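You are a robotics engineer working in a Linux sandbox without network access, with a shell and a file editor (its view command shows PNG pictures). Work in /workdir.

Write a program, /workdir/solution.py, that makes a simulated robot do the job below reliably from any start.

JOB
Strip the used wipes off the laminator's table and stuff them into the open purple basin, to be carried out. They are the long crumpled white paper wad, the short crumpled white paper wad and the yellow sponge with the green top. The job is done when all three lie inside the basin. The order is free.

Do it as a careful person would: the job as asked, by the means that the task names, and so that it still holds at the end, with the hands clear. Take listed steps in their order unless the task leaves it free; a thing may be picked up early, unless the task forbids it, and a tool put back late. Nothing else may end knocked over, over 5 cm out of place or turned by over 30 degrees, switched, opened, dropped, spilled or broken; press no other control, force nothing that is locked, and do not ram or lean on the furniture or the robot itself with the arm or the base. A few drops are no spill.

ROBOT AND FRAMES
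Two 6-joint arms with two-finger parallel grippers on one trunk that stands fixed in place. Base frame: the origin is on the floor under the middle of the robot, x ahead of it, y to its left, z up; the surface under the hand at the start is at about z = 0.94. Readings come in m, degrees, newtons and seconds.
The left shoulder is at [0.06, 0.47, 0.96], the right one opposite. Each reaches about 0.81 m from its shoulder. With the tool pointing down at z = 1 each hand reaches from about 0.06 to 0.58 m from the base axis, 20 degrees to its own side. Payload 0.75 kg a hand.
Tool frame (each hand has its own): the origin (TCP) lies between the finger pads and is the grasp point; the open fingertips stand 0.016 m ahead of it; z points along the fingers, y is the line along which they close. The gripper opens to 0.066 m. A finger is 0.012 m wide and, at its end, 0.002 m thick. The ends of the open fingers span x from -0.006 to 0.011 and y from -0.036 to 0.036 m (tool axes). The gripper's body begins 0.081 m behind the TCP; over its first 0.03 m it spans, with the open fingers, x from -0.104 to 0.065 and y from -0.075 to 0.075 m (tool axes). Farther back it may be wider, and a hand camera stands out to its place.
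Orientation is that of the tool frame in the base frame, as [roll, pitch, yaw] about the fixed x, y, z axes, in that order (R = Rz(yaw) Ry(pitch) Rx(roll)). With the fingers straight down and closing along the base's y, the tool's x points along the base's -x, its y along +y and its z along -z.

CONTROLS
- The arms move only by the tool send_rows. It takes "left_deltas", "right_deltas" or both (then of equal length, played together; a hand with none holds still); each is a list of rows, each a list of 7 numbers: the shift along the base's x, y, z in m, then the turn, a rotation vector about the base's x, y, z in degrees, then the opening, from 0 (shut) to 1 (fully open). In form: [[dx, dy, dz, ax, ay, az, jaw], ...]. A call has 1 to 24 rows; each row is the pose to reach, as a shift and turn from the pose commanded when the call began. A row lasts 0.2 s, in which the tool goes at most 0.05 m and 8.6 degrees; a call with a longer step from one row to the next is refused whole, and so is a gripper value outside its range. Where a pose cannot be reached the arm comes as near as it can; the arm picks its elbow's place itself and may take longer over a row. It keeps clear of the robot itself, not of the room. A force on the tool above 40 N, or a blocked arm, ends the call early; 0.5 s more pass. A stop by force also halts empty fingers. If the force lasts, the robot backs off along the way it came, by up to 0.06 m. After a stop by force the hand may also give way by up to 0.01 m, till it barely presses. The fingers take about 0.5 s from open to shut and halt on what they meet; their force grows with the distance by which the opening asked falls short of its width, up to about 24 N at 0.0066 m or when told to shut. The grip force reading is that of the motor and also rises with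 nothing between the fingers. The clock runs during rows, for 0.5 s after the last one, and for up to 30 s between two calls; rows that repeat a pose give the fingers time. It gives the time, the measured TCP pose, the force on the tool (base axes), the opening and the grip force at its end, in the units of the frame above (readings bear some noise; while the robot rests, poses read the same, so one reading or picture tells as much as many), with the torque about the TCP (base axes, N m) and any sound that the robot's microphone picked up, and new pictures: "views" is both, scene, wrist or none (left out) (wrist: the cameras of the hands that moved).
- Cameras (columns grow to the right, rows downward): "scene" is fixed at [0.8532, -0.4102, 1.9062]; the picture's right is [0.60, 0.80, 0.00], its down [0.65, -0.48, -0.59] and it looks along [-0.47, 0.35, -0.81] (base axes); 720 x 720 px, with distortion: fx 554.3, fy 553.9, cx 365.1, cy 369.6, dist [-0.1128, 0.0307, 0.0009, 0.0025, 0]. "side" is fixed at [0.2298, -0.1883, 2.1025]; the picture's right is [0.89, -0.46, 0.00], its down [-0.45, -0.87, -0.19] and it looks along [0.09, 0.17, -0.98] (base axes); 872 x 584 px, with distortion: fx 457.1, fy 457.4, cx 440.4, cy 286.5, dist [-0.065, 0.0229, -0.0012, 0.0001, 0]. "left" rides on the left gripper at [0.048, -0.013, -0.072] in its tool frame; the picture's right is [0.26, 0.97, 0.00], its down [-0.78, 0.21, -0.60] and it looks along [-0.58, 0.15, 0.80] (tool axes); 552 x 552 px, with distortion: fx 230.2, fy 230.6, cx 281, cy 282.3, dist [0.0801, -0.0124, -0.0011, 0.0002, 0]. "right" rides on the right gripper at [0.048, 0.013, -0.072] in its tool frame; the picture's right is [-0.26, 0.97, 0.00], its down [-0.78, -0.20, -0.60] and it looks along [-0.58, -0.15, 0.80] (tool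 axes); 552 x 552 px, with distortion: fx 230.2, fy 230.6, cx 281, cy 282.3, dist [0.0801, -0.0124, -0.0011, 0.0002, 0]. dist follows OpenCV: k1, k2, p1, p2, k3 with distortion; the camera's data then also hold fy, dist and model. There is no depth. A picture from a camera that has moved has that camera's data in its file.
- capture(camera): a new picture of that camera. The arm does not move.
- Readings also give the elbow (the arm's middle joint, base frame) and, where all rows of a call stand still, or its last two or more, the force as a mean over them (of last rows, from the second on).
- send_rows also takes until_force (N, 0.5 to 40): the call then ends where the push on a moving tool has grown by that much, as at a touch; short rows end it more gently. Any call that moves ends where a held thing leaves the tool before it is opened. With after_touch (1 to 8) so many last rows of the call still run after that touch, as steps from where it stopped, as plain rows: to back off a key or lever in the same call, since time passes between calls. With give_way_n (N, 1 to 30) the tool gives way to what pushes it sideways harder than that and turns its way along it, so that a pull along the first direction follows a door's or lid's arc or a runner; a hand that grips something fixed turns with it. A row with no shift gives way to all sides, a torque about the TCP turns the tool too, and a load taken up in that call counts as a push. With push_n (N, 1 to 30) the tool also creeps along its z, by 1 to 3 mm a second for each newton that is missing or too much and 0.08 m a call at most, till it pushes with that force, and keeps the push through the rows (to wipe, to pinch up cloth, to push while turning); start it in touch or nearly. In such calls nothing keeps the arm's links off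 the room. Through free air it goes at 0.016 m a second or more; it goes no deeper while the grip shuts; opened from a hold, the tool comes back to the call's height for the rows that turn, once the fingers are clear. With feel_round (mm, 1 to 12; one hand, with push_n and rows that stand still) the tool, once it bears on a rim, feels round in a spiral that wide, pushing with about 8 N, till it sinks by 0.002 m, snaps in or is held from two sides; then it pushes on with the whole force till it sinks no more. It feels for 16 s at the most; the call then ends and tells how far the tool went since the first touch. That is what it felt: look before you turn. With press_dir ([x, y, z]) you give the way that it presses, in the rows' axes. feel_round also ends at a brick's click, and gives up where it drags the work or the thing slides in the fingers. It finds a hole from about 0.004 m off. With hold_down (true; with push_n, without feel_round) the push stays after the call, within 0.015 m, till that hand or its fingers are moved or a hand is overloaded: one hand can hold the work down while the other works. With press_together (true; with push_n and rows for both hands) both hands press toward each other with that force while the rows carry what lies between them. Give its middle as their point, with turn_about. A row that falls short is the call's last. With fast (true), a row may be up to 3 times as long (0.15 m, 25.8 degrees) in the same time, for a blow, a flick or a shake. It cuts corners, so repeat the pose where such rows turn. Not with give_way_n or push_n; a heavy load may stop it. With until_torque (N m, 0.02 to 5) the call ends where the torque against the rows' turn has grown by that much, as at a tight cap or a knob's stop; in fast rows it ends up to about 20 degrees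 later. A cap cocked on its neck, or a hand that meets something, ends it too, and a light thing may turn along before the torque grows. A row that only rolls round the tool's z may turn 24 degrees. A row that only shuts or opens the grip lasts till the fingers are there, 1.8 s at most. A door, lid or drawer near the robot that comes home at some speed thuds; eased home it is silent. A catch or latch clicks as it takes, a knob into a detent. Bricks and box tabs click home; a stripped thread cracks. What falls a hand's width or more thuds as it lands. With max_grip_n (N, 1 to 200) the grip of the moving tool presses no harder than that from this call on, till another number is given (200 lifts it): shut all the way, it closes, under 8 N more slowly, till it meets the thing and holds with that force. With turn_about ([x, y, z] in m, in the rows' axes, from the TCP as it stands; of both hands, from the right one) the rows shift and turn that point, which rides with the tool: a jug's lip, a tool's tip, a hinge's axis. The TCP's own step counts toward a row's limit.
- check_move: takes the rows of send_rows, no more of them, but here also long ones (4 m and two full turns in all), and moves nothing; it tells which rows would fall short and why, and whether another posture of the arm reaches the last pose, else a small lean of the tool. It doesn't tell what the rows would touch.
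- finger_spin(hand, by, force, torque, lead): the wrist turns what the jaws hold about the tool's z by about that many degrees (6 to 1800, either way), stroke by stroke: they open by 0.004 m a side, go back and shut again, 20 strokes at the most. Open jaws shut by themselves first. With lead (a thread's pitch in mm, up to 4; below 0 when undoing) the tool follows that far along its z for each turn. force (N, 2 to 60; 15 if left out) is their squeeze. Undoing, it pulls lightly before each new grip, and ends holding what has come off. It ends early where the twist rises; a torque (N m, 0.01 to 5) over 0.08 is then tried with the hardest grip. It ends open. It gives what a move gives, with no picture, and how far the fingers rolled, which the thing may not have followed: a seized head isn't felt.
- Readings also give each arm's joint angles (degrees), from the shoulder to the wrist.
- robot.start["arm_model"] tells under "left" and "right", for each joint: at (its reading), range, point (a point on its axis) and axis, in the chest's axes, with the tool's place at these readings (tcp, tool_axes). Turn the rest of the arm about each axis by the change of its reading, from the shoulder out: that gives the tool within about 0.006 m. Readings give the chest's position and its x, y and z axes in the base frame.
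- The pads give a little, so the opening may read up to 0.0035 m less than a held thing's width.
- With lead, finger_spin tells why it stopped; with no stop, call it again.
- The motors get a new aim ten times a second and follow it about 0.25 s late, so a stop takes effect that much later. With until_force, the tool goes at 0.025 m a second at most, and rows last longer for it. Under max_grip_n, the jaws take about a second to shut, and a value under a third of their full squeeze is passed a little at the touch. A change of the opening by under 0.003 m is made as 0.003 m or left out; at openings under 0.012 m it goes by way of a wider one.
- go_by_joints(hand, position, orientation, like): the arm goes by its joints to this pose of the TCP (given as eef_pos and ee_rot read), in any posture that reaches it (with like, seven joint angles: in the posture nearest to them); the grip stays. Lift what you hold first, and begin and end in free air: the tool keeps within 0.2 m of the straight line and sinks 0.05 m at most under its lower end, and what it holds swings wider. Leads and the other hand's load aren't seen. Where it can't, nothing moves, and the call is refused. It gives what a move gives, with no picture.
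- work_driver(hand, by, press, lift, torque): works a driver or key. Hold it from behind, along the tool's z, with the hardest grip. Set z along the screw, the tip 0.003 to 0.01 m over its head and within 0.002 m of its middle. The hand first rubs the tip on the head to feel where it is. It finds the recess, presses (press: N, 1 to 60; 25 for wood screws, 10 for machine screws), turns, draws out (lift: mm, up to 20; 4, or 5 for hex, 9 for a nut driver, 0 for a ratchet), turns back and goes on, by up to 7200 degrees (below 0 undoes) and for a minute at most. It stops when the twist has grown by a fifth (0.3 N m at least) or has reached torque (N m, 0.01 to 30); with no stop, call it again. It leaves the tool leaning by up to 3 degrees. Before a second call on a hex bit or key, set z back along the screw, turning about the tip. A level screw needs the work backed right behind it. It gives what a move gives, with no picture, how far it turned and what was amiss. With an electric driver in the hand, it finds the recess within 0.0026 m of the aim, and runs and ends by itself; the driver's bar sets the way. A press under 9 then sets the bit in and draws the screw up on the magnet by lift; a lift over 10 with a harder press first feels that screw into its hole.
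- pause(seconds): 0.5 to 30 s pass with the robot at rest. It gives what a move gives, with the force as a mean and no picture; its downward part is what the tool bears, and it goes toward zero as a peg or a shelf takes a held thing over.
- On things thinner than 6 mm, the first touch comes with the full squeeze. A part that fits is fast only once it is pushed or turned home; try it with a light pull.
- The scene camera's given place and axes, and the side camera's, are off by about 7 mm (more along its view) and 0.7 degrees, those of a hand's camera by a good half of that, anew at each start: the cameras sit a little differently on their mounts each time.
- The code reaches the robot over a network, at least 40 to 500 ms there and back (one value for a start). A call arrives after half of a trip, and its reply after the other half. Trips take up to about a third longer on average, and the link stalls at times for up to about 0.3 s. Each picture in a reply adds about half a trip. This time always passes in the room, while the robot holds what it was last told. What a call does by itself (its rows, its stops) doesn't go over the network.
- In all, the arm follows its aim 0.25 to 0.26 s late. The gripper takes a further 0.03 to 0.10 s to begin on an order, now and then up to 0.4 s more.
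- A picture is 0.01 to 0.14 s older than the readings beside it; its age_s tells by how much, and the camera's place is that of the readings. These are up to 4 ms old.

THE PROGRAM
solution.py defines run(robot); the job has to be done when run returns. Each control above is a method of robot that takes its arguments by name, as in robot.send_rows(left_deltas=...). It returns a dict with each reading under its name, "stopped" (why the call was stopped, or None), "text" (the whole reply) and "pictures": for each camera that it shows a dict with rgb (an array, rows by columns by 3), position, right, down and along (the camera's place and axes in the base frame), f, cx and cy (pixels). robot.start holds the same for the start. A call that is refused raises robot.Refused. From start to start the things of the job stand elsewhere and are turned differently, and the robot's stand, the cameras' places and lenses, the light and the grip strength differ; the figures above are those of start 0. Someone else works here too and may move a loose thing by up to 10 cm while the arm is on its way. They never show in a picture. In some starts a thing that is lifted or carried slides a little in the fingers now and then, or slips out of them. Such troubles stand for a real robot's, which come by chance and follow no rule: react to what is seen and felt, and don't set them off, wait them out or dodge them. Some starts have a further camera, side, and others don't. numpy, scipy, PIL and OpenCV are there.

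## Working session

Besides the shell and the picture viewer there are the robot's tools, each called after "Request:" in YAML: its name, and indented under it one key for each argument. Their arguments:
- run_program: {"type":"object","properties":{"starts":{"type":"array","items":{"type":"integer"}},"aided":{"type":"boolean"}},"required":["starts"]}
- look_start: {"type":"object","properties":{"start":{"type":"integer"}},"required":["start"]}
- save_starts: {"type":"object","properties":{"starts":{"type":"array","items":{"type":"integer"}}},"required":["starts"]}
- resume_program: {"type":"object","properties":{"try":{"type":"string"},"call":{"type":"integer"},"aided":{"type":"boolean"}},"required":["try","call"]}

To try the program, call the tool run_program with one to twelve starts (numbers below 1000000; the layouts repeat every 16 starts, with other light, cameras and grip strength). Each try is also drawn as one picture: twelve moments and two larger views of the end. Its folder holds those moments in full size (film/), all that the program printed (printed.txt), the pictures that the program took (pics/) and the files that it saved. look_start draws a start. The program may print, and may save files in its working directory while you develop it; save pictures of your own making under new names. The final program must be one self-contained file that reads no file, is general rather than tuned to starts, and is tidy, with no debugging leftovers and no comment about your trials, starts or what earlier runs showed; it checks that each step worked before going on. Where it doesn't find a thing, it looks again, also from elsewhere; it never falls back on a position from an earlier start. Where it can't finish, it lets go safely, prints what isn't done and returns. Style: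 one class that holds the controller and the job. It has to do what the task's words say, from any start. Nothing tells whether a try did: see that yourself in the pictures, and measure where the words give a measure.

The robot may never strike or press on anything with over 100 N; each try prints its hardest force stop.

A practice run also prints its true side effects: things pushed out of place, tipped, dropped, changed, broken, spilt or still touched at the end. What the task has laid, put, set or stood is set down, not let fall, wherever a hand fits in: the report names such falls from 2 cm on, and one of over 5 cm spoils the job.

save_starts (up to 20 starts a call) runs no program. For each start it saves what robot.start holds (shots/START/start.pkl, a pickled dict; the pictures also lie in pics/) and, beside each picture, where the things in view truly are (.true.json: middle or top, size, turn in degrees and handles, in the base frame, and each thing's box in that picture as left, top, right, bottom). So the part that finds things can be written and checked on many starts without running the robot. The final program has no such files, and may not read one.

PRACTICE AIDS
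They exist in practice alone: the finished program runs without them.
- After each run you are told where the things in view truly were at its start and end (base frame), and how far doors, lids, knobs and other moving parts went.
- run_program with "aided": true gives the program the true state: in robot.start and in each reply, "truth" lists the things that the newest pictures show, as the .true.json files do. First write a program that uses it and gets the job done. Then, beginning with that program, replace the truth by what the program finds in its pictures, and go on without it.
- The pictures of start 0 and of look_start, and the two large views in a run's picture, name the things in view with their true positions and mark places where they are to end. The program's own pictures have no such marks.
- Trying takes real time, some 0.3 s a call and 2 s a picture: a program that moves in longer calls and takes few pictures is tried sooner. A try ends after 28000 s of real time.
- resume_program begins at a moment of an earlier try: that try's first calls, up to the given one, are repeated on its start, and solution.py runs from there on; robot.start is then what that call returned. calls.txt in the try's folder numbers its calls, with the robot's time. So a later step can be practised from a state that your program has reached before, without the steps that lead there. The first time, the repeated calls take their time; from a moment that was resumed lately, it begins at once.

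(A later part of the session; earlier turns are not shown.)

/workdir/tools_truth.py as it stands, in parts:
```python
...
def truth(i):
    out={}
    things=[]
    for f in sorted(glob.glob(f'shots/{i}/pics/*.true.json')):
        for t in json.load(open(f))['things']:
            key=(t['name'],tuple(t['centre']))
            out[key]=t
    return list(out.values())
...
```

View /tmp/m_scene.png

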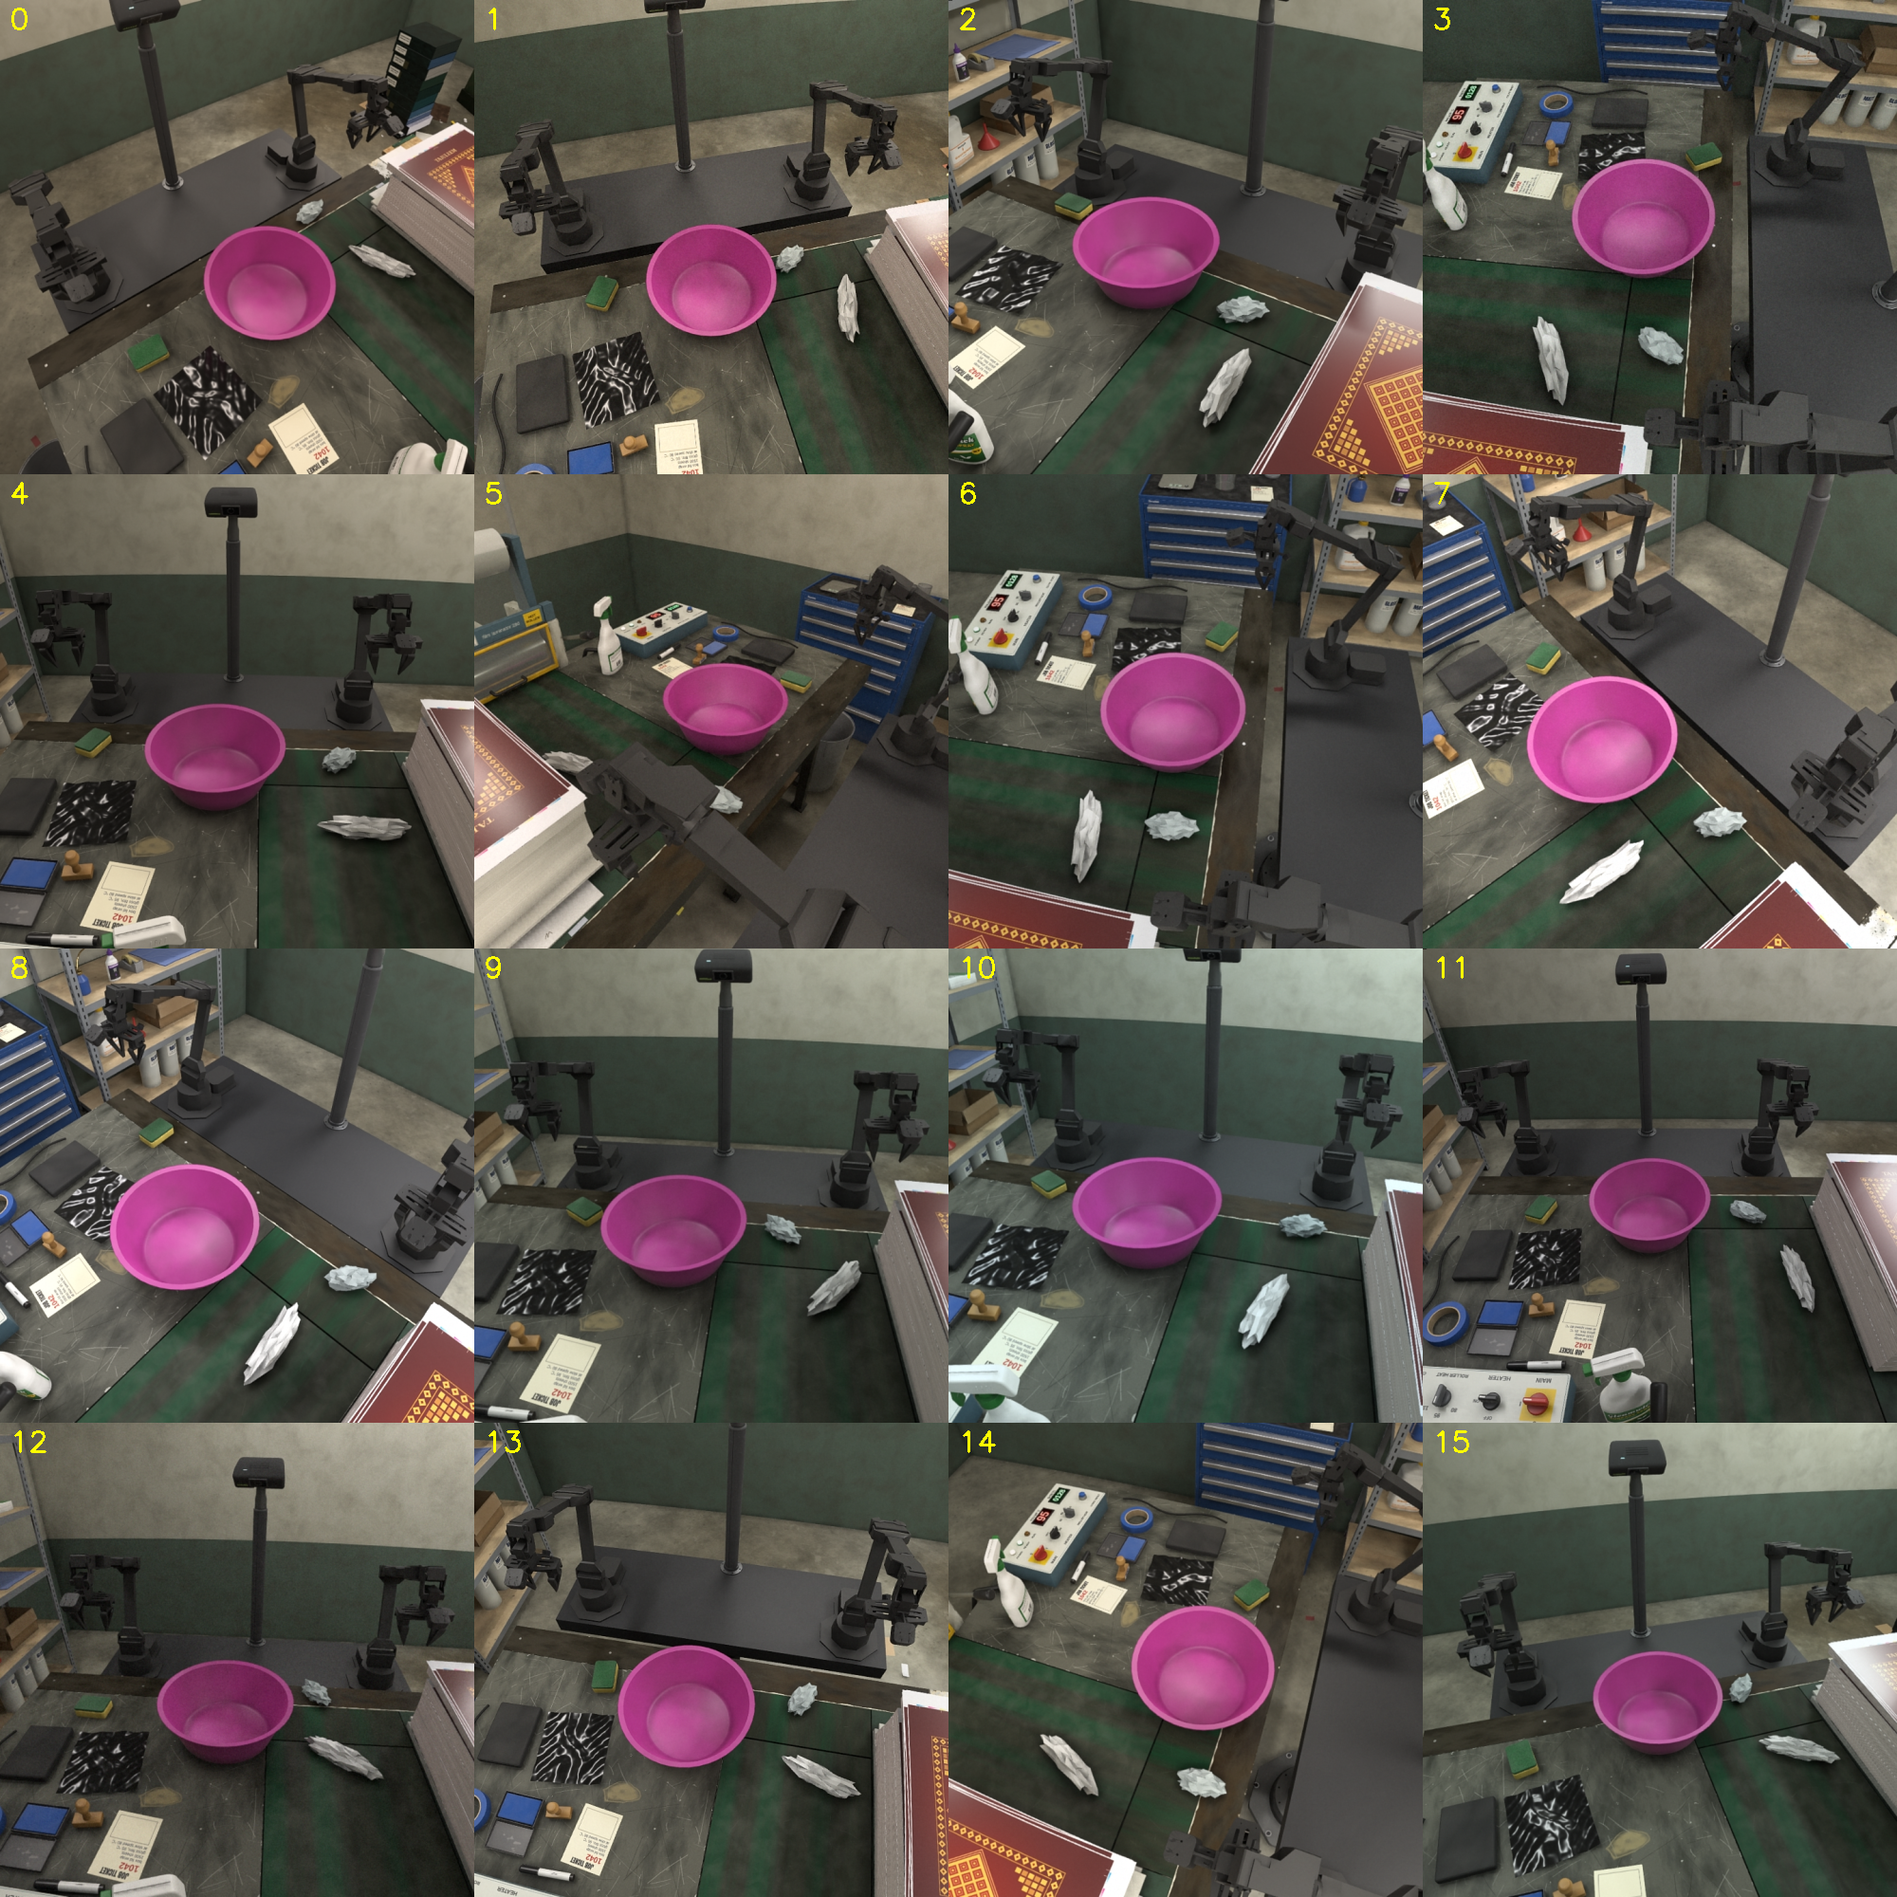

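View /tmp/m_side.png

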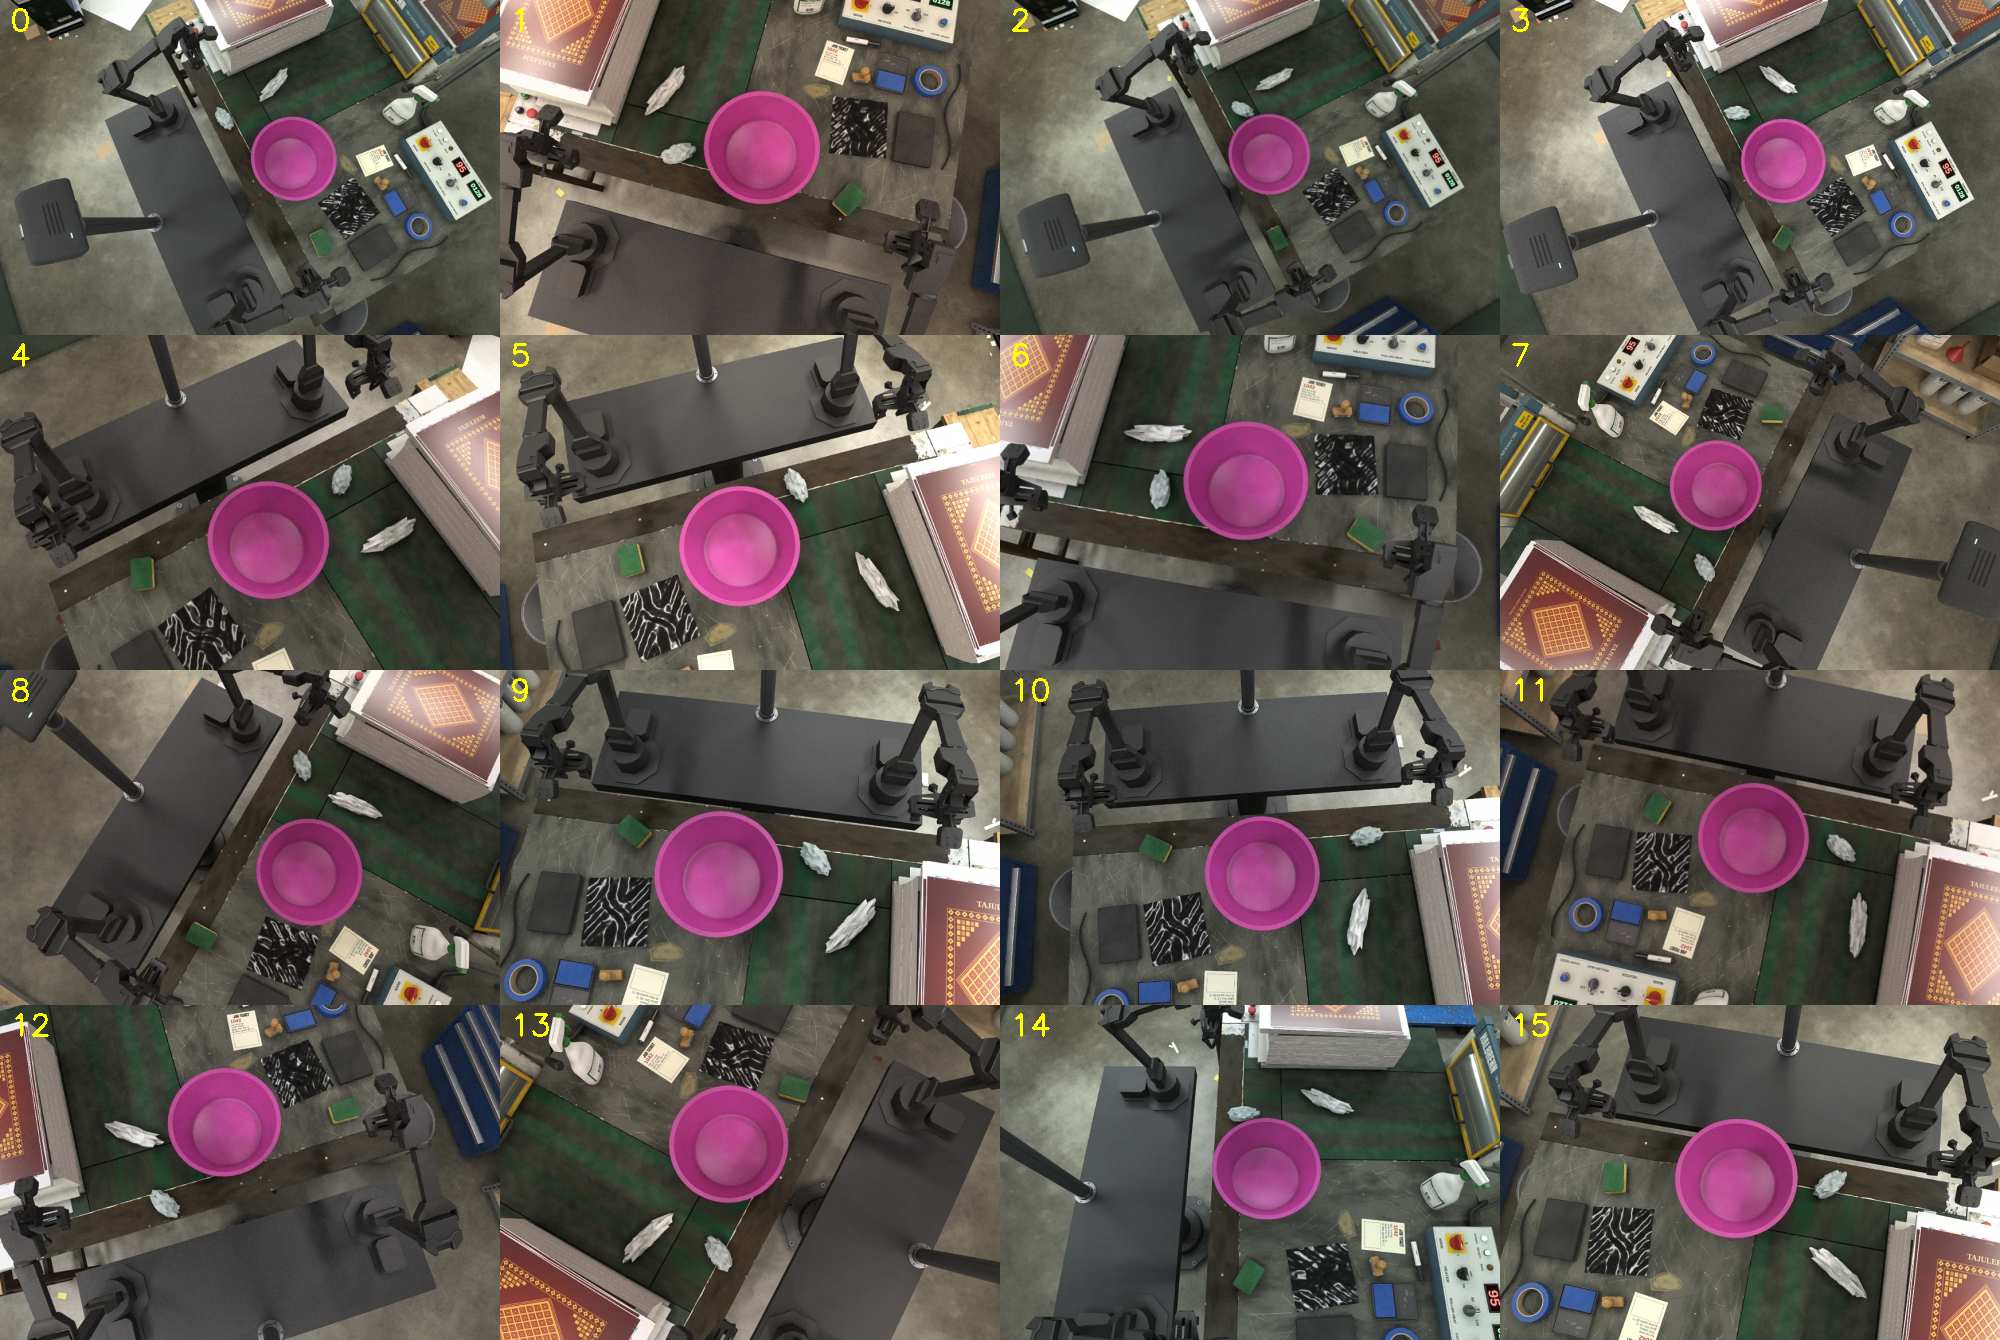

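Request:
save_starts:
  starts: [16,17,18,19,20,21,22,23,24,25,26,27,28,29,30,31,32,33,34,35]

```text
shots/16: start.pkl, pics/000_scene.true.json, pics/000_right.true.json, pics/000_left.true.json, pics/000_side.true.json
shots/17: start.pkl, pics/000_scene.true.json, pics/000_right.true.json, pics/000_left.true.json, pics/000_side.true.json
shots/18: start.pkl, pics/000_scene.true.json, pics/000_right.true.json, pics/000_left.true.json, pics/000_side.true.json
shots/19: start.pkl, pics/000_scene.true.json, pics/000_right.true.json, pics/000_left.true.json, pics/000_side.true.json
shots/20: start.pkl, pics/000_scene.true.json, pics/000_right.true.json, pics/000_left.true.json, pics/000_side.true.json
shots/21: start.pkl, pics/000_scene.true.json, pics/000_right.true.json, pics/000_left.true.json, pics/000_side.true.json
shots/22: start.pkl, pics/000_scene.true.json, pics/000_right.true.json, pics/000_left.true.json, pics/000_side.true.json
shots/23: start.pkl, pics/000_scene.true.json, pics/000_right.true.json, pics/000_left.true.json, pics/000_side.true.json
shots/24: start.pkl, pics/000_scene.true.json, pics/000_right.true.json, pics/000_left.true.json, pics/000_side.true.json
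shots/25: start.pkl, pics/000_scene.true.json, pics/000_right.true.json, pics/000_left.true.json, pics/000_side.true.json
shots/26: start.pkl, pics/000_scene.true.json, pics/000_right.true.json, pics/000_left.true.json, pics/000_side.true.json
shots/27: start.pkl, pics/000_scene.true.json, pics/000_right.true.json, pics/000_left.true.json, pics/000_side.true.json
shots/28: start.pkl, pics/000_scene.true.json, pics/000_right.true.json, pics/000_left.true.json, pics/000_side.true.json
shots/29: start.pkl, pics/000_scene.true.json, pics/000_right.true.json, pics/000_left.true.json, pics/000_side.true.json
shots/30: start.pkl, pics/000_scene.true.json, pics/000_right.true.json, pics/000_left.true.json, pics/000_side.true.json
shots/31: start.pkl, pics/000_scene.true.json, pics/000_right.true.json, pics/000_left.true.json, pics/000_side.true.json
shots/32: start.pkl, pics/000_scene.true.json, pics/000_right.true.json, pics/000_left.true.json, pics/000_side.true.json
shots/33: start.pkl, pics/000_scene.true.json, pics/000_right.true.json, pics/000_left.true.json, pics/000_side.true.json
shots/34: start.pkl, pics/000_scene.true.json, pics/000_right.true.json, pics/000_left.true.json, pics/000_side.true.json
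shots/35: start.pkl, pics/000_scene.true.json, pics/000_right.true.json, pics/000_left.true.json, pics/000_side.true.json
```

Request:
save_starts:
  starts: [36,37,38,39,40,41,42,43,44,45,46,47,1000,2001,3002,4003,50004,60005,700006,800007]

```text
shots/36: start.pkl, pics/000_scene.true.json, pics/000_right.true.json, pics/000_left.true.json, pics/000_side.true.json
shots/37: start.pkl, pics/000_scene.true.json, pics/000_right.true.json, pics/000_left.true.json, pics/000_side.true.json
shots/38: start.pkl, pics/000_scene.true.json, pics/000_right.true.json, pics/000_left.true.json, pics/000_side.true.json
shots/39: start.pkl, pics/000_scene.true.json, pics/000_right.true.json, pics/000_left.true.json, pics/000_side.true.json
shots/40: start.pkl, pics/000_scene.true.json, pics/000_right.true.json, pics/000_left.true.json, pics/000_side.true.json
shots/41: start.pkl, pics/000_scene.true.json, pics/000_right.true.json, pics/000_left.true.json, pics/000_side.true.json
shots/42: start.pkl, pics/000_scene.true.json, pics/000_right.true.json, pics/000_left.true.json, pics/000_side.true.json
shots/43: start.pkl, pics/000_scene.true.json, pics/000_right.true.json, pics/000_left.true.json, pics/000_side.true.json
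shots/44: start.pkl, pics/000_scene.true.json, pics/000_right.true.json, pics/000_left.true.json, pics/000_side.true.json
shots/45: start.pkl, pics/000_scene.true.json, pics/000_right.true.json, pics/000_left.true.json, pics/000_side.true.json
shots/46: start.pkl, pics/000_scene.true.json, pics/000_right.true.json, pics/000_left.true.json, pics/000_side.true.json
shots/47: start.pkl, pics/000_scene.true.json, pics/000_right.true.json, pics/000_left.true.json, pics/000_side.true.json
shots/1000: start.pkl, pics/000_scene.true.json, pics/000_right.true.json, pics/000_left.true.json, pics/000_side.true.json
shots/2001: start.pkl, pics/000_scene.true.json, pics/000_right.true.json, pics/000_left.true.json, pics/000_side.true.json
shots/3002: start.pkl, pics/000_scene.true.json, pics/000_right.true.json, pics/000_left.true.json, pics/000_side.true.json
shots/4003: start.pkl, pics/000_scene.true.json, pics/000_right.true.json, pics/000_left.true.json, pics/000_side.true.json
shots/50004: start.pkl, pics/000_scene.true.json, pics/000_right.true.json, pics/000_left.true.json, pics/000_side.true.json
shots/60005: start.pkl, pics/000_scene.true.json, pics/000_right.true.json, pics/000_left.true.json, pics/000_side.true.json
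shots/700006: start.pkl, pics/000_scene.true.json, pics/000_right.true.json, pics/000_left.true.json, pics/000_side.true.json
shots/800007: start.pkl, pics/000_scene.true.json, pics/000_right.true.json, pics/000_left.true.json, pics/000_side.true.json
```

```bash
cd /workdir; python3 -c "
import cv2,numpy as np,pickle,glob
from tools_truth import truth
ids=sorted(int(p.split('/')[1]) for p in glob.glob('shots/*'))
for i in ids[16:]:
    s=pickle.load(open(f'shots/{i}/start.pkl','rb'))
    P=s['pictures']
    b=[t['centre'][:2] for t in truth(i) if t['name'] in ('purple plastic basin','sponge')]
    print(i,i%16,'side' in P,P['scene']['position'],P['scene']['rgb'].shape[:2],P['left']['rgb'].shape[:2],P['left']['f'],P['left']['position'],b)
def crop(i,c,x0,y0,x1,y1):
    im=cv2.imread(f'shots/{i}/pics/000_{c}.png')[y0:y1,x0:x1]
    im=(255*(im/255.)**0.6).astype(np.uint8)
    return cv2.resize(im,(500,500),interpolation=cv2.INTER_CUBIC)
a=[crop(0,'scene',480,80,640,240),crop(3,'scene',380,0,540,160),crop(6,'scene',400,30,560,190),crop(2,'scene',60,70,220,230),crop(9,'scene',20,160,180,320),crop(3,'scene',320,540,500,720)]
cv2.imwrite('/tmp/a.png',np.vstack([np.hstack(a[:3]),np.hstack(a[3:])]))
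"
```

```text
16 0 True [ 1.0302 -0.1719  1.8652] (720, 720) (552, 552) 230.2 [0.2519 0.4574 1.2303] [[0.485, -0.053], [0.436, -0.417]]
17 1 True [ 1.1099 -0.4235  1.6969] (720, 720) (552, 552) 230.2 [0.2527 0.4582 1.2303] [[0.495, -0.046], [0.419, -0.362]]
18 2 True [0.2497 0.6015 1.9099] (720, 720) (552, 552) 230.2 [0.2528 0.4578 1.2306] [[0.437, 0.001], [0.303, -0.348]]
19 3 True [0.9443 0.4111 1.8245] (720, 720) (552, 552) 230.2 [0.2524 0.4581 1.2308] [[0.485, -0.053], [0.341, -0.359]]
20 4 True [ 0.7984 -0.4527  1.9875] (720, 720) (552, 552) 230.2 [0.2527 0.4565 1.2302] [[0.535, -0.003], [0.423, -0.383]]
21 5 True [1.2451 0.0379 1.7628] (720, 720) (552, 552) 230.2 [0.2519 0.4574 1.2304] [[0.535, -0.053], [0.477, -0.399]]
22 6 True [ 0.9877 -0.2818  1.8973] (720, 720) (552, 552) 230.2 [0.2533 0.4575 1.2301] [[0.485, -0.053], [0.403, -0.43]]
23 7 True [0.7105 0.5564 1.8874] (720, 720) (552, 552) 230.2 [0.2519 0.458  1.2305] [[0.483, 0.02], [0.431, -0.385]]
24 8 True [1.1616 0.7868 1.9219] (720, 720) (552, 552) 230.2 [0.2527 0.4578 1.2309] [[0.554, 0.034], [0.343, -0.339]]
25 9 True [1.2016 0.0035 1.6367] (720, 720) (552, 552) 230.2 [0.2528 0.457  1.2303] [[0.485, -0.053], [0.374, -0.353]]
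26 10 True [ 1.0807 -0.538   1.6951] (720, 720) (552, 552) 230.2 [0.252  0.4576 1.2307] [[0.521, -0.008], [0.4, -0.362]]
27 11 True [ 1.307  -0.2988  1.6534] (720, 720) (552, 552) 230.2 [0.2522 0.4565 1.2304] [[0.485, 0.047], [0.442, -0.311]]
28 12 True [0.9544 0.1426 1.9429] (720, 720) (552, 552) 230.2 [0.2526 0.4571 1.2306] [[0.485, -0.053], [0.437, -0.46]]
29 13 True [0.7398 0.6325 1.8558] (720, 720) (552, 552) 230.2 [0.2525 0.4579 1.2307] [[0.535, -0.003], [0.446, -0.28]]
30 14 True [1.0231 0.4337 1.8431] (720, 720) (552, 552) 230.2 [0.2527 0.4572 1.23  ] [[0.489, 0.032], [0.437, -0.306]]
31 15 True [0.5921 0.6764 1.8334] (720, 720) (552, 552) 230.2 [0.2531 0.4573 1.2303] [[0.383, -0.074], [0.435, -0.463]]
32 0 True [0.914  0.2497 1.936 ] (720, 720) (552, 552) 230.2 [0.2523 0.4572 1.2303] [[0.485, -0.053], [0.436, -0.417]]
33 1 True [0.2556 0.5244 1.9251] (720, 720) (552, 552) 230.2 [0.2531 0.4583 1.2304] [[0.495, -0.046], [0.419, -0.362]]
34 2 True [0.9011 0.2574 1.9626] (720, 720) (552, 552) 230.2 [0.2525 0.4574 1.2306] [[0.437, 0.001], [0.303, -0.348]]
35 3 True [ 0.8693 -0.3599  1.9089] (720, 720) (552, 552) 230.2 [0.2528 0.4572 1.2305] [[0.485, -0.053], [0.341, -0.359]]
36 4 True [ 0.8605 -0.4503  1.9597] (720, 720) (552, 552) 230.2 [0.2522 0.4572 1.2301] [[0.535, -0.003], [0.423, -0.383]]
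37 5 True [ 1.1394 -0.0061  1.8782] (720, 720) (552, 552) 230.2 [0.2518 0.4577 1.2304] [[0.535, -0.053], [0.477, -0.399]]
38 6 True [ 1.2419 -0.1227  1.6498] (720, 720) (552, 552) 230.2 [0.2529 0.4572 1.23  ] [[0.485, -0.053], [0.403, -0.43]]
39 7 True [0.9967 0.4239 1.8149] (720, 720) (552, 552) 230.2 [0.2523 0.4573 1.2308] [[0.483, 0.02], [0.431, -0.385]]
40 8 True [1.0649 0.3564 1.7982] (720, 720) (552, 552) 230.2 [0.2526 0.4582 1.2309] [[0.554, 0.034], [0.343, -0.339]]
41 9 True [1.2537 0.1582 2.1097] (720, 720) (552, 552) 230.2 [0.2525 0.4576 1.2301] [[0.485, -0.053], [0.374, -0.353]]
42 10 True [ 1.1561 -0.2528  1.8068] (720, 720) (552, 552) 230.2 [0.2522 0.4581 1.2309] [[0.521, -0.008], [0.4, -0.362]]
43 11 True [ 1.0345 -0.2969  1.9461] (720, 720) (552, 552) 230.2 [0.2528 0.4567 1.2302] [[0.485, 0.047], [0.442, -0.311]]
44 12 True [0.8643 0.6368 1.7091] (720, 720) (552, 552) 230.2 [0.2525 0.4568 1.2306] [[0.485, -0.053], [0.437, -0.46]]
45 13 True [ 0.8212 -0.6207  1.814 ] (720, 720) (552, 552) 230.2 [0.2521 0.4577 1.2308] [[0.535, -0.003], [0.446, -0.28]]
46 14 True [1.0957 0.326  1.8437] (720, 720) (552, 552) 230.2 [0.2524 0.4578 1.2299] [[0.489, 0.032], [0.437, -0.306]]
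47 15 True [1.4573 0.3015 1.8836] (720, 720) (552, 552) 230.2 [0.2524 0.4566 1.2303] [[0.383, -0.074], [0.435, -0.463]]
1000 8 True [1.0383 0.0462 1.9151] (720, 720) (552, 552) 230.2 [0.2522 0.4571 1.2303] [[0.554, 0.034], [0.343, -0.339]]
2001 1 True [1.0186 0.3822 1.8192] (720, 720) (552, 552) 230.2 [0.2532 0.4575 1.2304] [[0.495, -0.046], [0.419, -0.362]]
3002 10 True [ 1.0553 -0.1759  1.9224] (720, 720) (552, 552) 230.2 [0.2519 0.4576 1.2307] [[0.521, -0.008], [0.4, -0.362]]
4003 3 True [0.504  0.5943 1.8918] (720, 720) (552, 552) 230.2 [0.2526 0.4578 1.2304] [[0.485, -0.053], [0.341, -0.359]]
50004 4 True [0.9345 0.3912 1.9521] (720, 720) (552, 552) 230.2 [0.2528 0.4573 1.2302] [[0.535, -0.003], [0.423, -0.383]]
60005 5 True [1.2791 0.0247 1.7173] (720, 720) (552, 552) 230.2 [0.2528 0.4576 1.2305] [[0.535, -0.053], [0.477, -0.399]]
700006 6 True [ 1.2127 -0.1397  1.6936] (720, 720) (552, 552) 230.2 [0.253  0.4572 1.2299] [[0.485, -0.053], [0.403, -0.43]]
800007 7 True [0.5586 0.6692 1.8256] (720, 720) (552, 552) 230.2 [0.2519 0.4573 1.2304] [[0.483, 0.02], [0.431, -0.385]]
```

View /tmp/a.png

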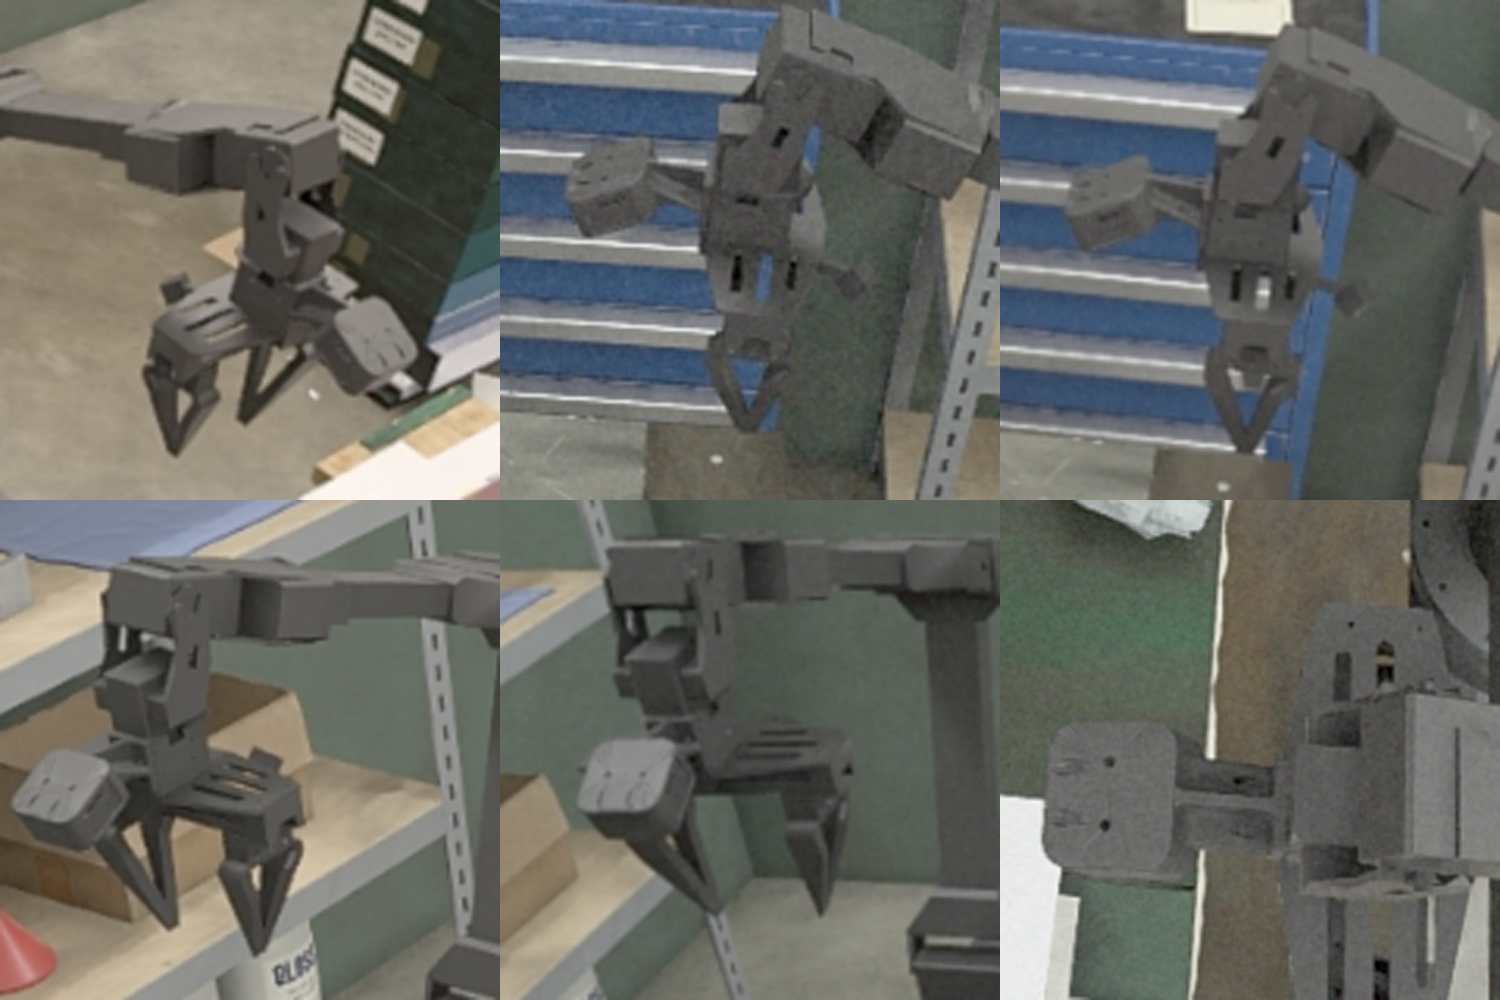

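```bash
cd /workdir; mkdir -p dev; cat > dev/base.py <<'E'
import numpy as np, pickle, cv2, os
from scipy.spatial.transform import Rotation as Rot
def Rof(rpy): return Rot.from_euler('xyz',rpy,degrees=True).as_matrix()
def tool(yaw,pitch=0,roll=0):
    # yaw: heading of tool -x; pitch: fingers lean toward heading
    return (Rot.from_euler('z',yaw,degrees=True)*Rot.from_euler('y',-pitch,degrees=True)*Rot.from_euler('x',roll,degrees=True)).as_matrix()@np.diag([-1.,1,-1])
class X:
    def __init__(s,robot):
        s.r=robot; s.last=robot.start; s.log=[]; s.jaw={'left':1,'right':1}
        s.cmd={h:s.pose(h) for h in s.jaw}
    def pose(s,h): return np.array(s.last[h+'_eef_pos']),Rof(s.last[h+'_ee_rot'])
    def go(s,h,p,R,jaw=None,step=0.03,views=None,tag='',meas=False,hold=0,**k):
        if jaw is not None: s.jaw[h]=jaw
        p0,R0=s.pose(h) if meas else s.cmd[h]
        d=np.array(p)-p0; w=Rot.from_matrix(R@R0.T).as_rotvec(degrees=True)
        n=int(max(1,np.ceil(np.linalg.norm(d)/step),np.ceil(np.linalg.norm(w)/8)))
        rows=[list(map(float,[*(d*i/n),*(w*i/n),s.jaw[h]])) for i in range(1,n+1)]
        rows+=[rows[-1]]*hold
        if views: k['views']=views
        s.last=s.r.send_rows(**{h+'_deltas':rows},**k)
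        s.cmd[h]=(s.cmd[h][0]+d,Rot.from_rotvec(w,degrees=True).as_matrix()@s.cmd[h][1])
        s.rep(h,tag)
        return s.last
    def rep(s,h,tag):
        p,R=s.pose(h); L=s.last
        print(tag,h,'t',L['clock'],'p',p,'off mm',np.round((p-s.cmd[h][0])*1000,1),'rot',np.round(Rot.from_matrix(R@s.cmd[h][1].T).as_rotvec(degrees=True),1),'F',L[h+'_wrist_force'],'o',L[h+'_opening'],L[h+'_grip_force'],L['stopped'])
        s.log.append((tag,h,s.cmd[h],L))
    def cap(s,c,tag=''):
        L=s.r.capture(camera=c); s.log.append((tag,c,None,L)); return L
    def save(s): pickle.dump(s.log,open('log.pkl','wb'))
    def things(s,name): return [t for t in s.r.start['truth'] if t['name']==name] if isinstance(s.r.start['truth'],list) else None
E
cat dev/base.py > solution.py; cat >> solution.py <<'E'
def run(robot):
    x=X(robot)
    print(os.getcwd(), type(robot.start['truth']), str(robot.start['truth'])[:300])
    h='right'
    c=np.array([0.436,-0.417,0.956]); R=tool(85)
    L=x.go(h,c+[0,0,0.15],R,views='wrist',tag='hov'); print(L['text']); print(L.keys())
    for z in (0.10,0.06,0.045):
        x.go(h,c+[0,0,z],R,views='wrist',tag='down')
    p=c+[0,0,0.06]
    x.go(h,p,R,tag='up')
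    for ax in (0,1,2):
        for d in (1,1,1,1,2,2,2,-1,-1,-1,-1,-2,-2,-2):
            p=p.copy(); p[ax]+=d/1000
            x.go(h,p,R,tag=f'step{ax} {d}')
    x.go(h,c+[0,0,0.06],R,jaw=0,views='wrist',tag='shut',hold=2)
    x.go(h,c+[0,0,0.12],R,jaw=1,tag='open')
    R=tool(0)
    x.go(h,[0.33,-0.45,1.0],R,views='wrist',tag='table')
    L=x.go(h,[0.33,-0.45,0.93],R,views='wrist',tag='touch',until_force=6,step=0.005); print(L['text'])
    x.cmd[h]=x.pose(h)
    x.go(h,x.pose(h)[0],R,tag='zero')
    x.go(h,[0.33,-0.45,1.15],R,tag='up')
    x.go(h,[0.43,-0.12,1.2],tool(45,20),views='both',tag='basin')
    x.go(h,[0.46,-0.08,1.1],tool(45,30),views='both',tag='basin')
    x.go(h,[0.46,-0.08,1.02],tool(45,30),views='both',tag='basin')
    x.go(h,[0.46,-0.08,1.2],tool(45,30),tag='basin')
    print(robot.check_move(right_deltas=[[0.2,0.2,0,0,0,0,1]]))
    x.save()
E
```

```text
(no output)
```

Request:
run_program:
  starts: [0]
  aided: true

```text
start 0: the program ran to its end; ended at 62 s after 58 calls; force stops 0; side effects: none; picture: runs/004_start0/film.png
truly, at the start (base frame, m): crumpled paper wad middle [0.311, 0.269, 0.961], turned -84.0 degrees; purple plastic basin middle [0.485, -0.053, 1.003], turned -90.0 degrees; crumpled paper wad middle [0.598, 0.314, 0.962], turned -157.0 degrees; sponge middle [0.436, -0.417, 0.956]; paper slip middle [0.359, 0.588, 0.94], its own corners [[0.354, 0.608, 0.94], [0.354, 0.568, 0.94], [0.365, 0.568, 0.94], [0.365, 0.608, 0.94]], 100% lying open; emergency stop middle [0.382, 0.749, 0.969], slid to 0.0 (shut 0.0, open 0.007); red stop button middle [0.443, 0.759, 0.955], slid to -0.0 (shut 0.0, open 0.005); black foam pad middle [0.625, -0.54, 0.951]; flattened black plastic bag middle [0.622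, -0.35, 0.943], its own corners [[0.507, -0.267, 0.94], [0.537, -0.46, 0.948], [0.738, -0.433, 0.94], [0.708, -0.24, 0.948]], 97% lying open; speed knob middle [0.386, 0.816, 0.95], turned to 0.0 degrees (shut -135.0, open 135.0); printed sheet middle [0.678, 0.637, 1.161], its own corners [[0.425, 0.83, 1.162], [0.412, 0.461, 1.161], [0.931, 0.443, 1.161], [0.944, 0.812, 1.162]], 100% lying open; printed sheet middle [0.676, 0.648, 1.162], its own corners [[0.421, 0.84, 1.163], [0.411, 0.47, 1.162], [0.931, 0.456, 1.162], [0.941, 0.826, 1.163]], 100% lying open; printed sheet middle [0.68, 0.64, 1.161], its own corners [[0.429, 0.837, 1.161], [0.412, 0.467, 1.16], [0.931, 0.444, 1.16], [0.948, 0.814, 1.161]], 100% lying open; printed sheet middle [0.677, 0.648, 1.161], its own corners [[0.421, 0.839, 1.161], [0.413, 0.469, 1.16], [0.933, 0.458, 1.16], [0.941, 0.828, 1.161]], 100% lying open; printed sheet middle [0.68, 0.642, 1.162], its own corners [[0.421, 0.829, 1.163], [0.419, 0.459, 1.162], [0.939, 0.456, 1.162], [0.941, 0.826, 1.163]], 100% lying open; stack of printed sheets middle [0.678, 0.648, 1.144], turned -91.0 degrees
truly, at the end (base frame, m): crumpled paper wad middle [0.311, 0.269, 0.961], turned -84.0 degrees; purple plastic basin middle [0.485, -0.053, 1.003], turned -90.0 degrees; crumpled paper wad middle [0.598, 0.314, 0.962], turned -157.0 degrees; sponge middle [0.436, -0.417, 0.956]; paper slip middle [0.359, 0.588, 0.94], its own corners [[0.354, 0.608, 0.94], [0.354, 0.568, 0.94], [0.365, 0.568, 0.94], [0.365, 0.608, 0.94]], 100% lying open; emergency stop middle [0.382, 0.749, 0.969], slid to 0.0 (shut 0.0, open 0.007); red stop button middle [0.443, 0.759, 0.955], slid to -0.0 (shut 0.0, open 0.005); flattened black plastic bag middle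 [0.622, -0.35, 0.943], its own corners [[0.507, -0.267, 0.94], [0.537, -0.46, 0.948], [0.738, -0.433, 0.94], [0.708, -0.24, 0.948]], 97% lying open; speed knob middle [0.386, 0.816, 0.95], turned to 0.0 degrees (shut -135.0, open 135.0); printed sheet middle [0.678, 0.637, 1.161], its own corners [[0.425, 0.83, 1.162], [0.412, 0.461, 1.161], [0.931, 0.443, 1.161], [0.944, 0.812, 1.162]], 100% lying open; printed sheet middle [0.676, 0.648, 1.162], its own corners [[0.421, 0.84, 1.163], [0.411, 0.47, 1.162], [0.931, 0.456, 1.162], [0.941, 0.826, 1.163]], 100% lying open; printed sheet middle [0.68, 0.64, 1.161], its own corners [[0.429, 0.837, 1.161], [0.412, 0.467, 1.16], [0.931, 0.444, 1.16], [0.948, 0.814, 1.161]], 100% lying open; printed sheet middle [0.677, 0.648, 1.161], its own corners [[0.421, 0.839, 1.161], [0.413, 0.469, 1.16], [0.933, 0.458, 1.16], [0.941, 0.828, 1.161]], 100% lying open; printed sheet middle [0.68, 0.642, 1.162], its own corners [[0.421, 0.829, 1.163], [0.419, 0.459, 1.162], [0.939, 0.456, 1.162], [0.941, 0.826, 1.163]], 100% lying open; stack of printed sheets middle [0.678, 0.648, 1.144], turned -91.0 degrees; printed sheet middle [0.686, 0.645, 1.162], its own corners [[0.436, 0.844, 1.162], [0.417, 0.474, 1.161], [0.936, 0.447, 1.161], [0.955, 0.817, 1.162]], 100% lying open
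truly, parts that move: emergency stop slides from 0 (shut) to 7 (open) mm: 0 at the start, 0 to 0 on the way, 0 at the end; red stop button slides from 0 (shut) to 5 (open) mm: -0 at the start, -0 to -0 on the way, -0 at the end; speed knob turns from -135 (shut) to 135 (open) degrees: 0 at the start, 0 to 0 on the way, 0 at the end
g', 'centre': [0.622, -0.35, 0.943], 'corners': [[0.738, -0.433, 0.94], [0.708, -0.24, 0.948], [0.507, -0.267, 0.94], [0.537, -0.46, 0.948]], 'top_z': 0.948, 'own_corners': [[0.507, -0.267, 0.94], [0.537, -0.46, 0.948], [0.738, -0.433, 0.94], [0.708, -0.24, 0.948]], 'lies_open': 0.97}, {'name': 'speed knob', 'centre': [0.386, 0.816, 0.95], 'handles': [[0.386, 0.816, 0.954]], 'moves': 'turns', 'axis': [0.0, 0.0, -1.0], 'pivot': [0.386, 0.816, 0.941], 'now': 0.0, 'shut_open': [-135.0, 135.0]}, {'name': 'printed sheet', 'centre': [0.678, 0.637, 1.161], 'corners': [[0.944, 0.812, 1.162], [0.425, 0.83, 1.162], [0.412, 0.461, 1.161], [0.931, 0.443, 1.161]], 'top_z': 1.162, 'own_corners': [[0.425, 0.83, 1.162], [0.412, 0.461, 1.161], [0.931, 0.443, 1.161], [0.944, 0.812, 1.162]], 'lies_open': 1.0}, {'name': 'printed sheet', 'centre': [0.676, 0.648, 1.162], 'corners': [[0.941, 0.826, 1.163], [0.421, 0.84, 1.163], [0.411, 0.47, 1.162], [0.931, 0.456, 1.162]], 'top_z': 1.163, 'own_corners': [[0.421, 0.84, 1.163], [0.411, 0.47, 1.162], [0.931, 0.456, 1.162], [0.941, 0.826, 1.163]], 'lies_open': 1.0}, {'name': 'printed sheet', 'centre': [0.68, 0.64, 1.161], 'corners': [[0.948, 0.814, 1.161], [0.429, 0.837, 1.161], [0.412, 0.467, 1.16], [0.931, 0.444, 1.16]], 'top_z': 1.161, 'own_corners': [[0.429, 0.837, 1.161], [0.412, 0.467, 1.16], [0.931, 0.444, 1.16], [0.948, 0.814, 1.161]], 'lies_open': 1.0}, {'name': 'printed sheet', 'centre': [0.677, 0.648, 1.161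], 'corners': [[0.933, 0.458, 1.16], [0.941, 0.828, 1.161], [0.421, 0.839, 1.161], [0.413, 0.469, 1.16]], 'top_z': 1.161, 'own_corners': [[0.421, 0.839, 1.161], [0.413, 0.469, 1.16], [0.933, 0.458, 1.16], [0.941, 0.828, 1.161]], 'lies_open': 1.0}, {'name': 'printed sheet', 'centre': [0.68, 0.642, 1.162], 'corners': [[0.939, 0.456, 1.162], [0.941, 0.826, 1.163], [0.421, 0.829, 1.163], [0.419, 0.459, 1.162]], 'top_z': 1.163, 'own_corners': [[0.421, 0.829, 1.163], [0.419, 0.459, 1.162], [0.939, 0.456, 1.162], [0.941, 0.826, 1.163]], 'lies_open': 1.0}, {'name': 'stack of printed sheets', 'centre': [0.678, 0.648, 1.144], 'size': [0.37, 0.524, 0.032], 'yaw': -91.0, 'tilt': 0, 'foot_top_z': [1.128, 1.161]}, {'name': 'printed sheet', 'centre': [0.686, 0.645, 1.162], 'corners': [[0.955, 0.817, 1.162], [0.436, 0.844, 1.162], [0.417, 0.474, 1.161], [0.936, 0.447, 1.161]], 'top_z': 1.162, 'own_corners': [[0.436, 0.844, 1.162], [0.417, 0.474, 1.161], [0.936, 0.447, 1.161], [0.955, 0.817, 1.162]], 'lies_open': 1.0}], 'pictures': {}}
```

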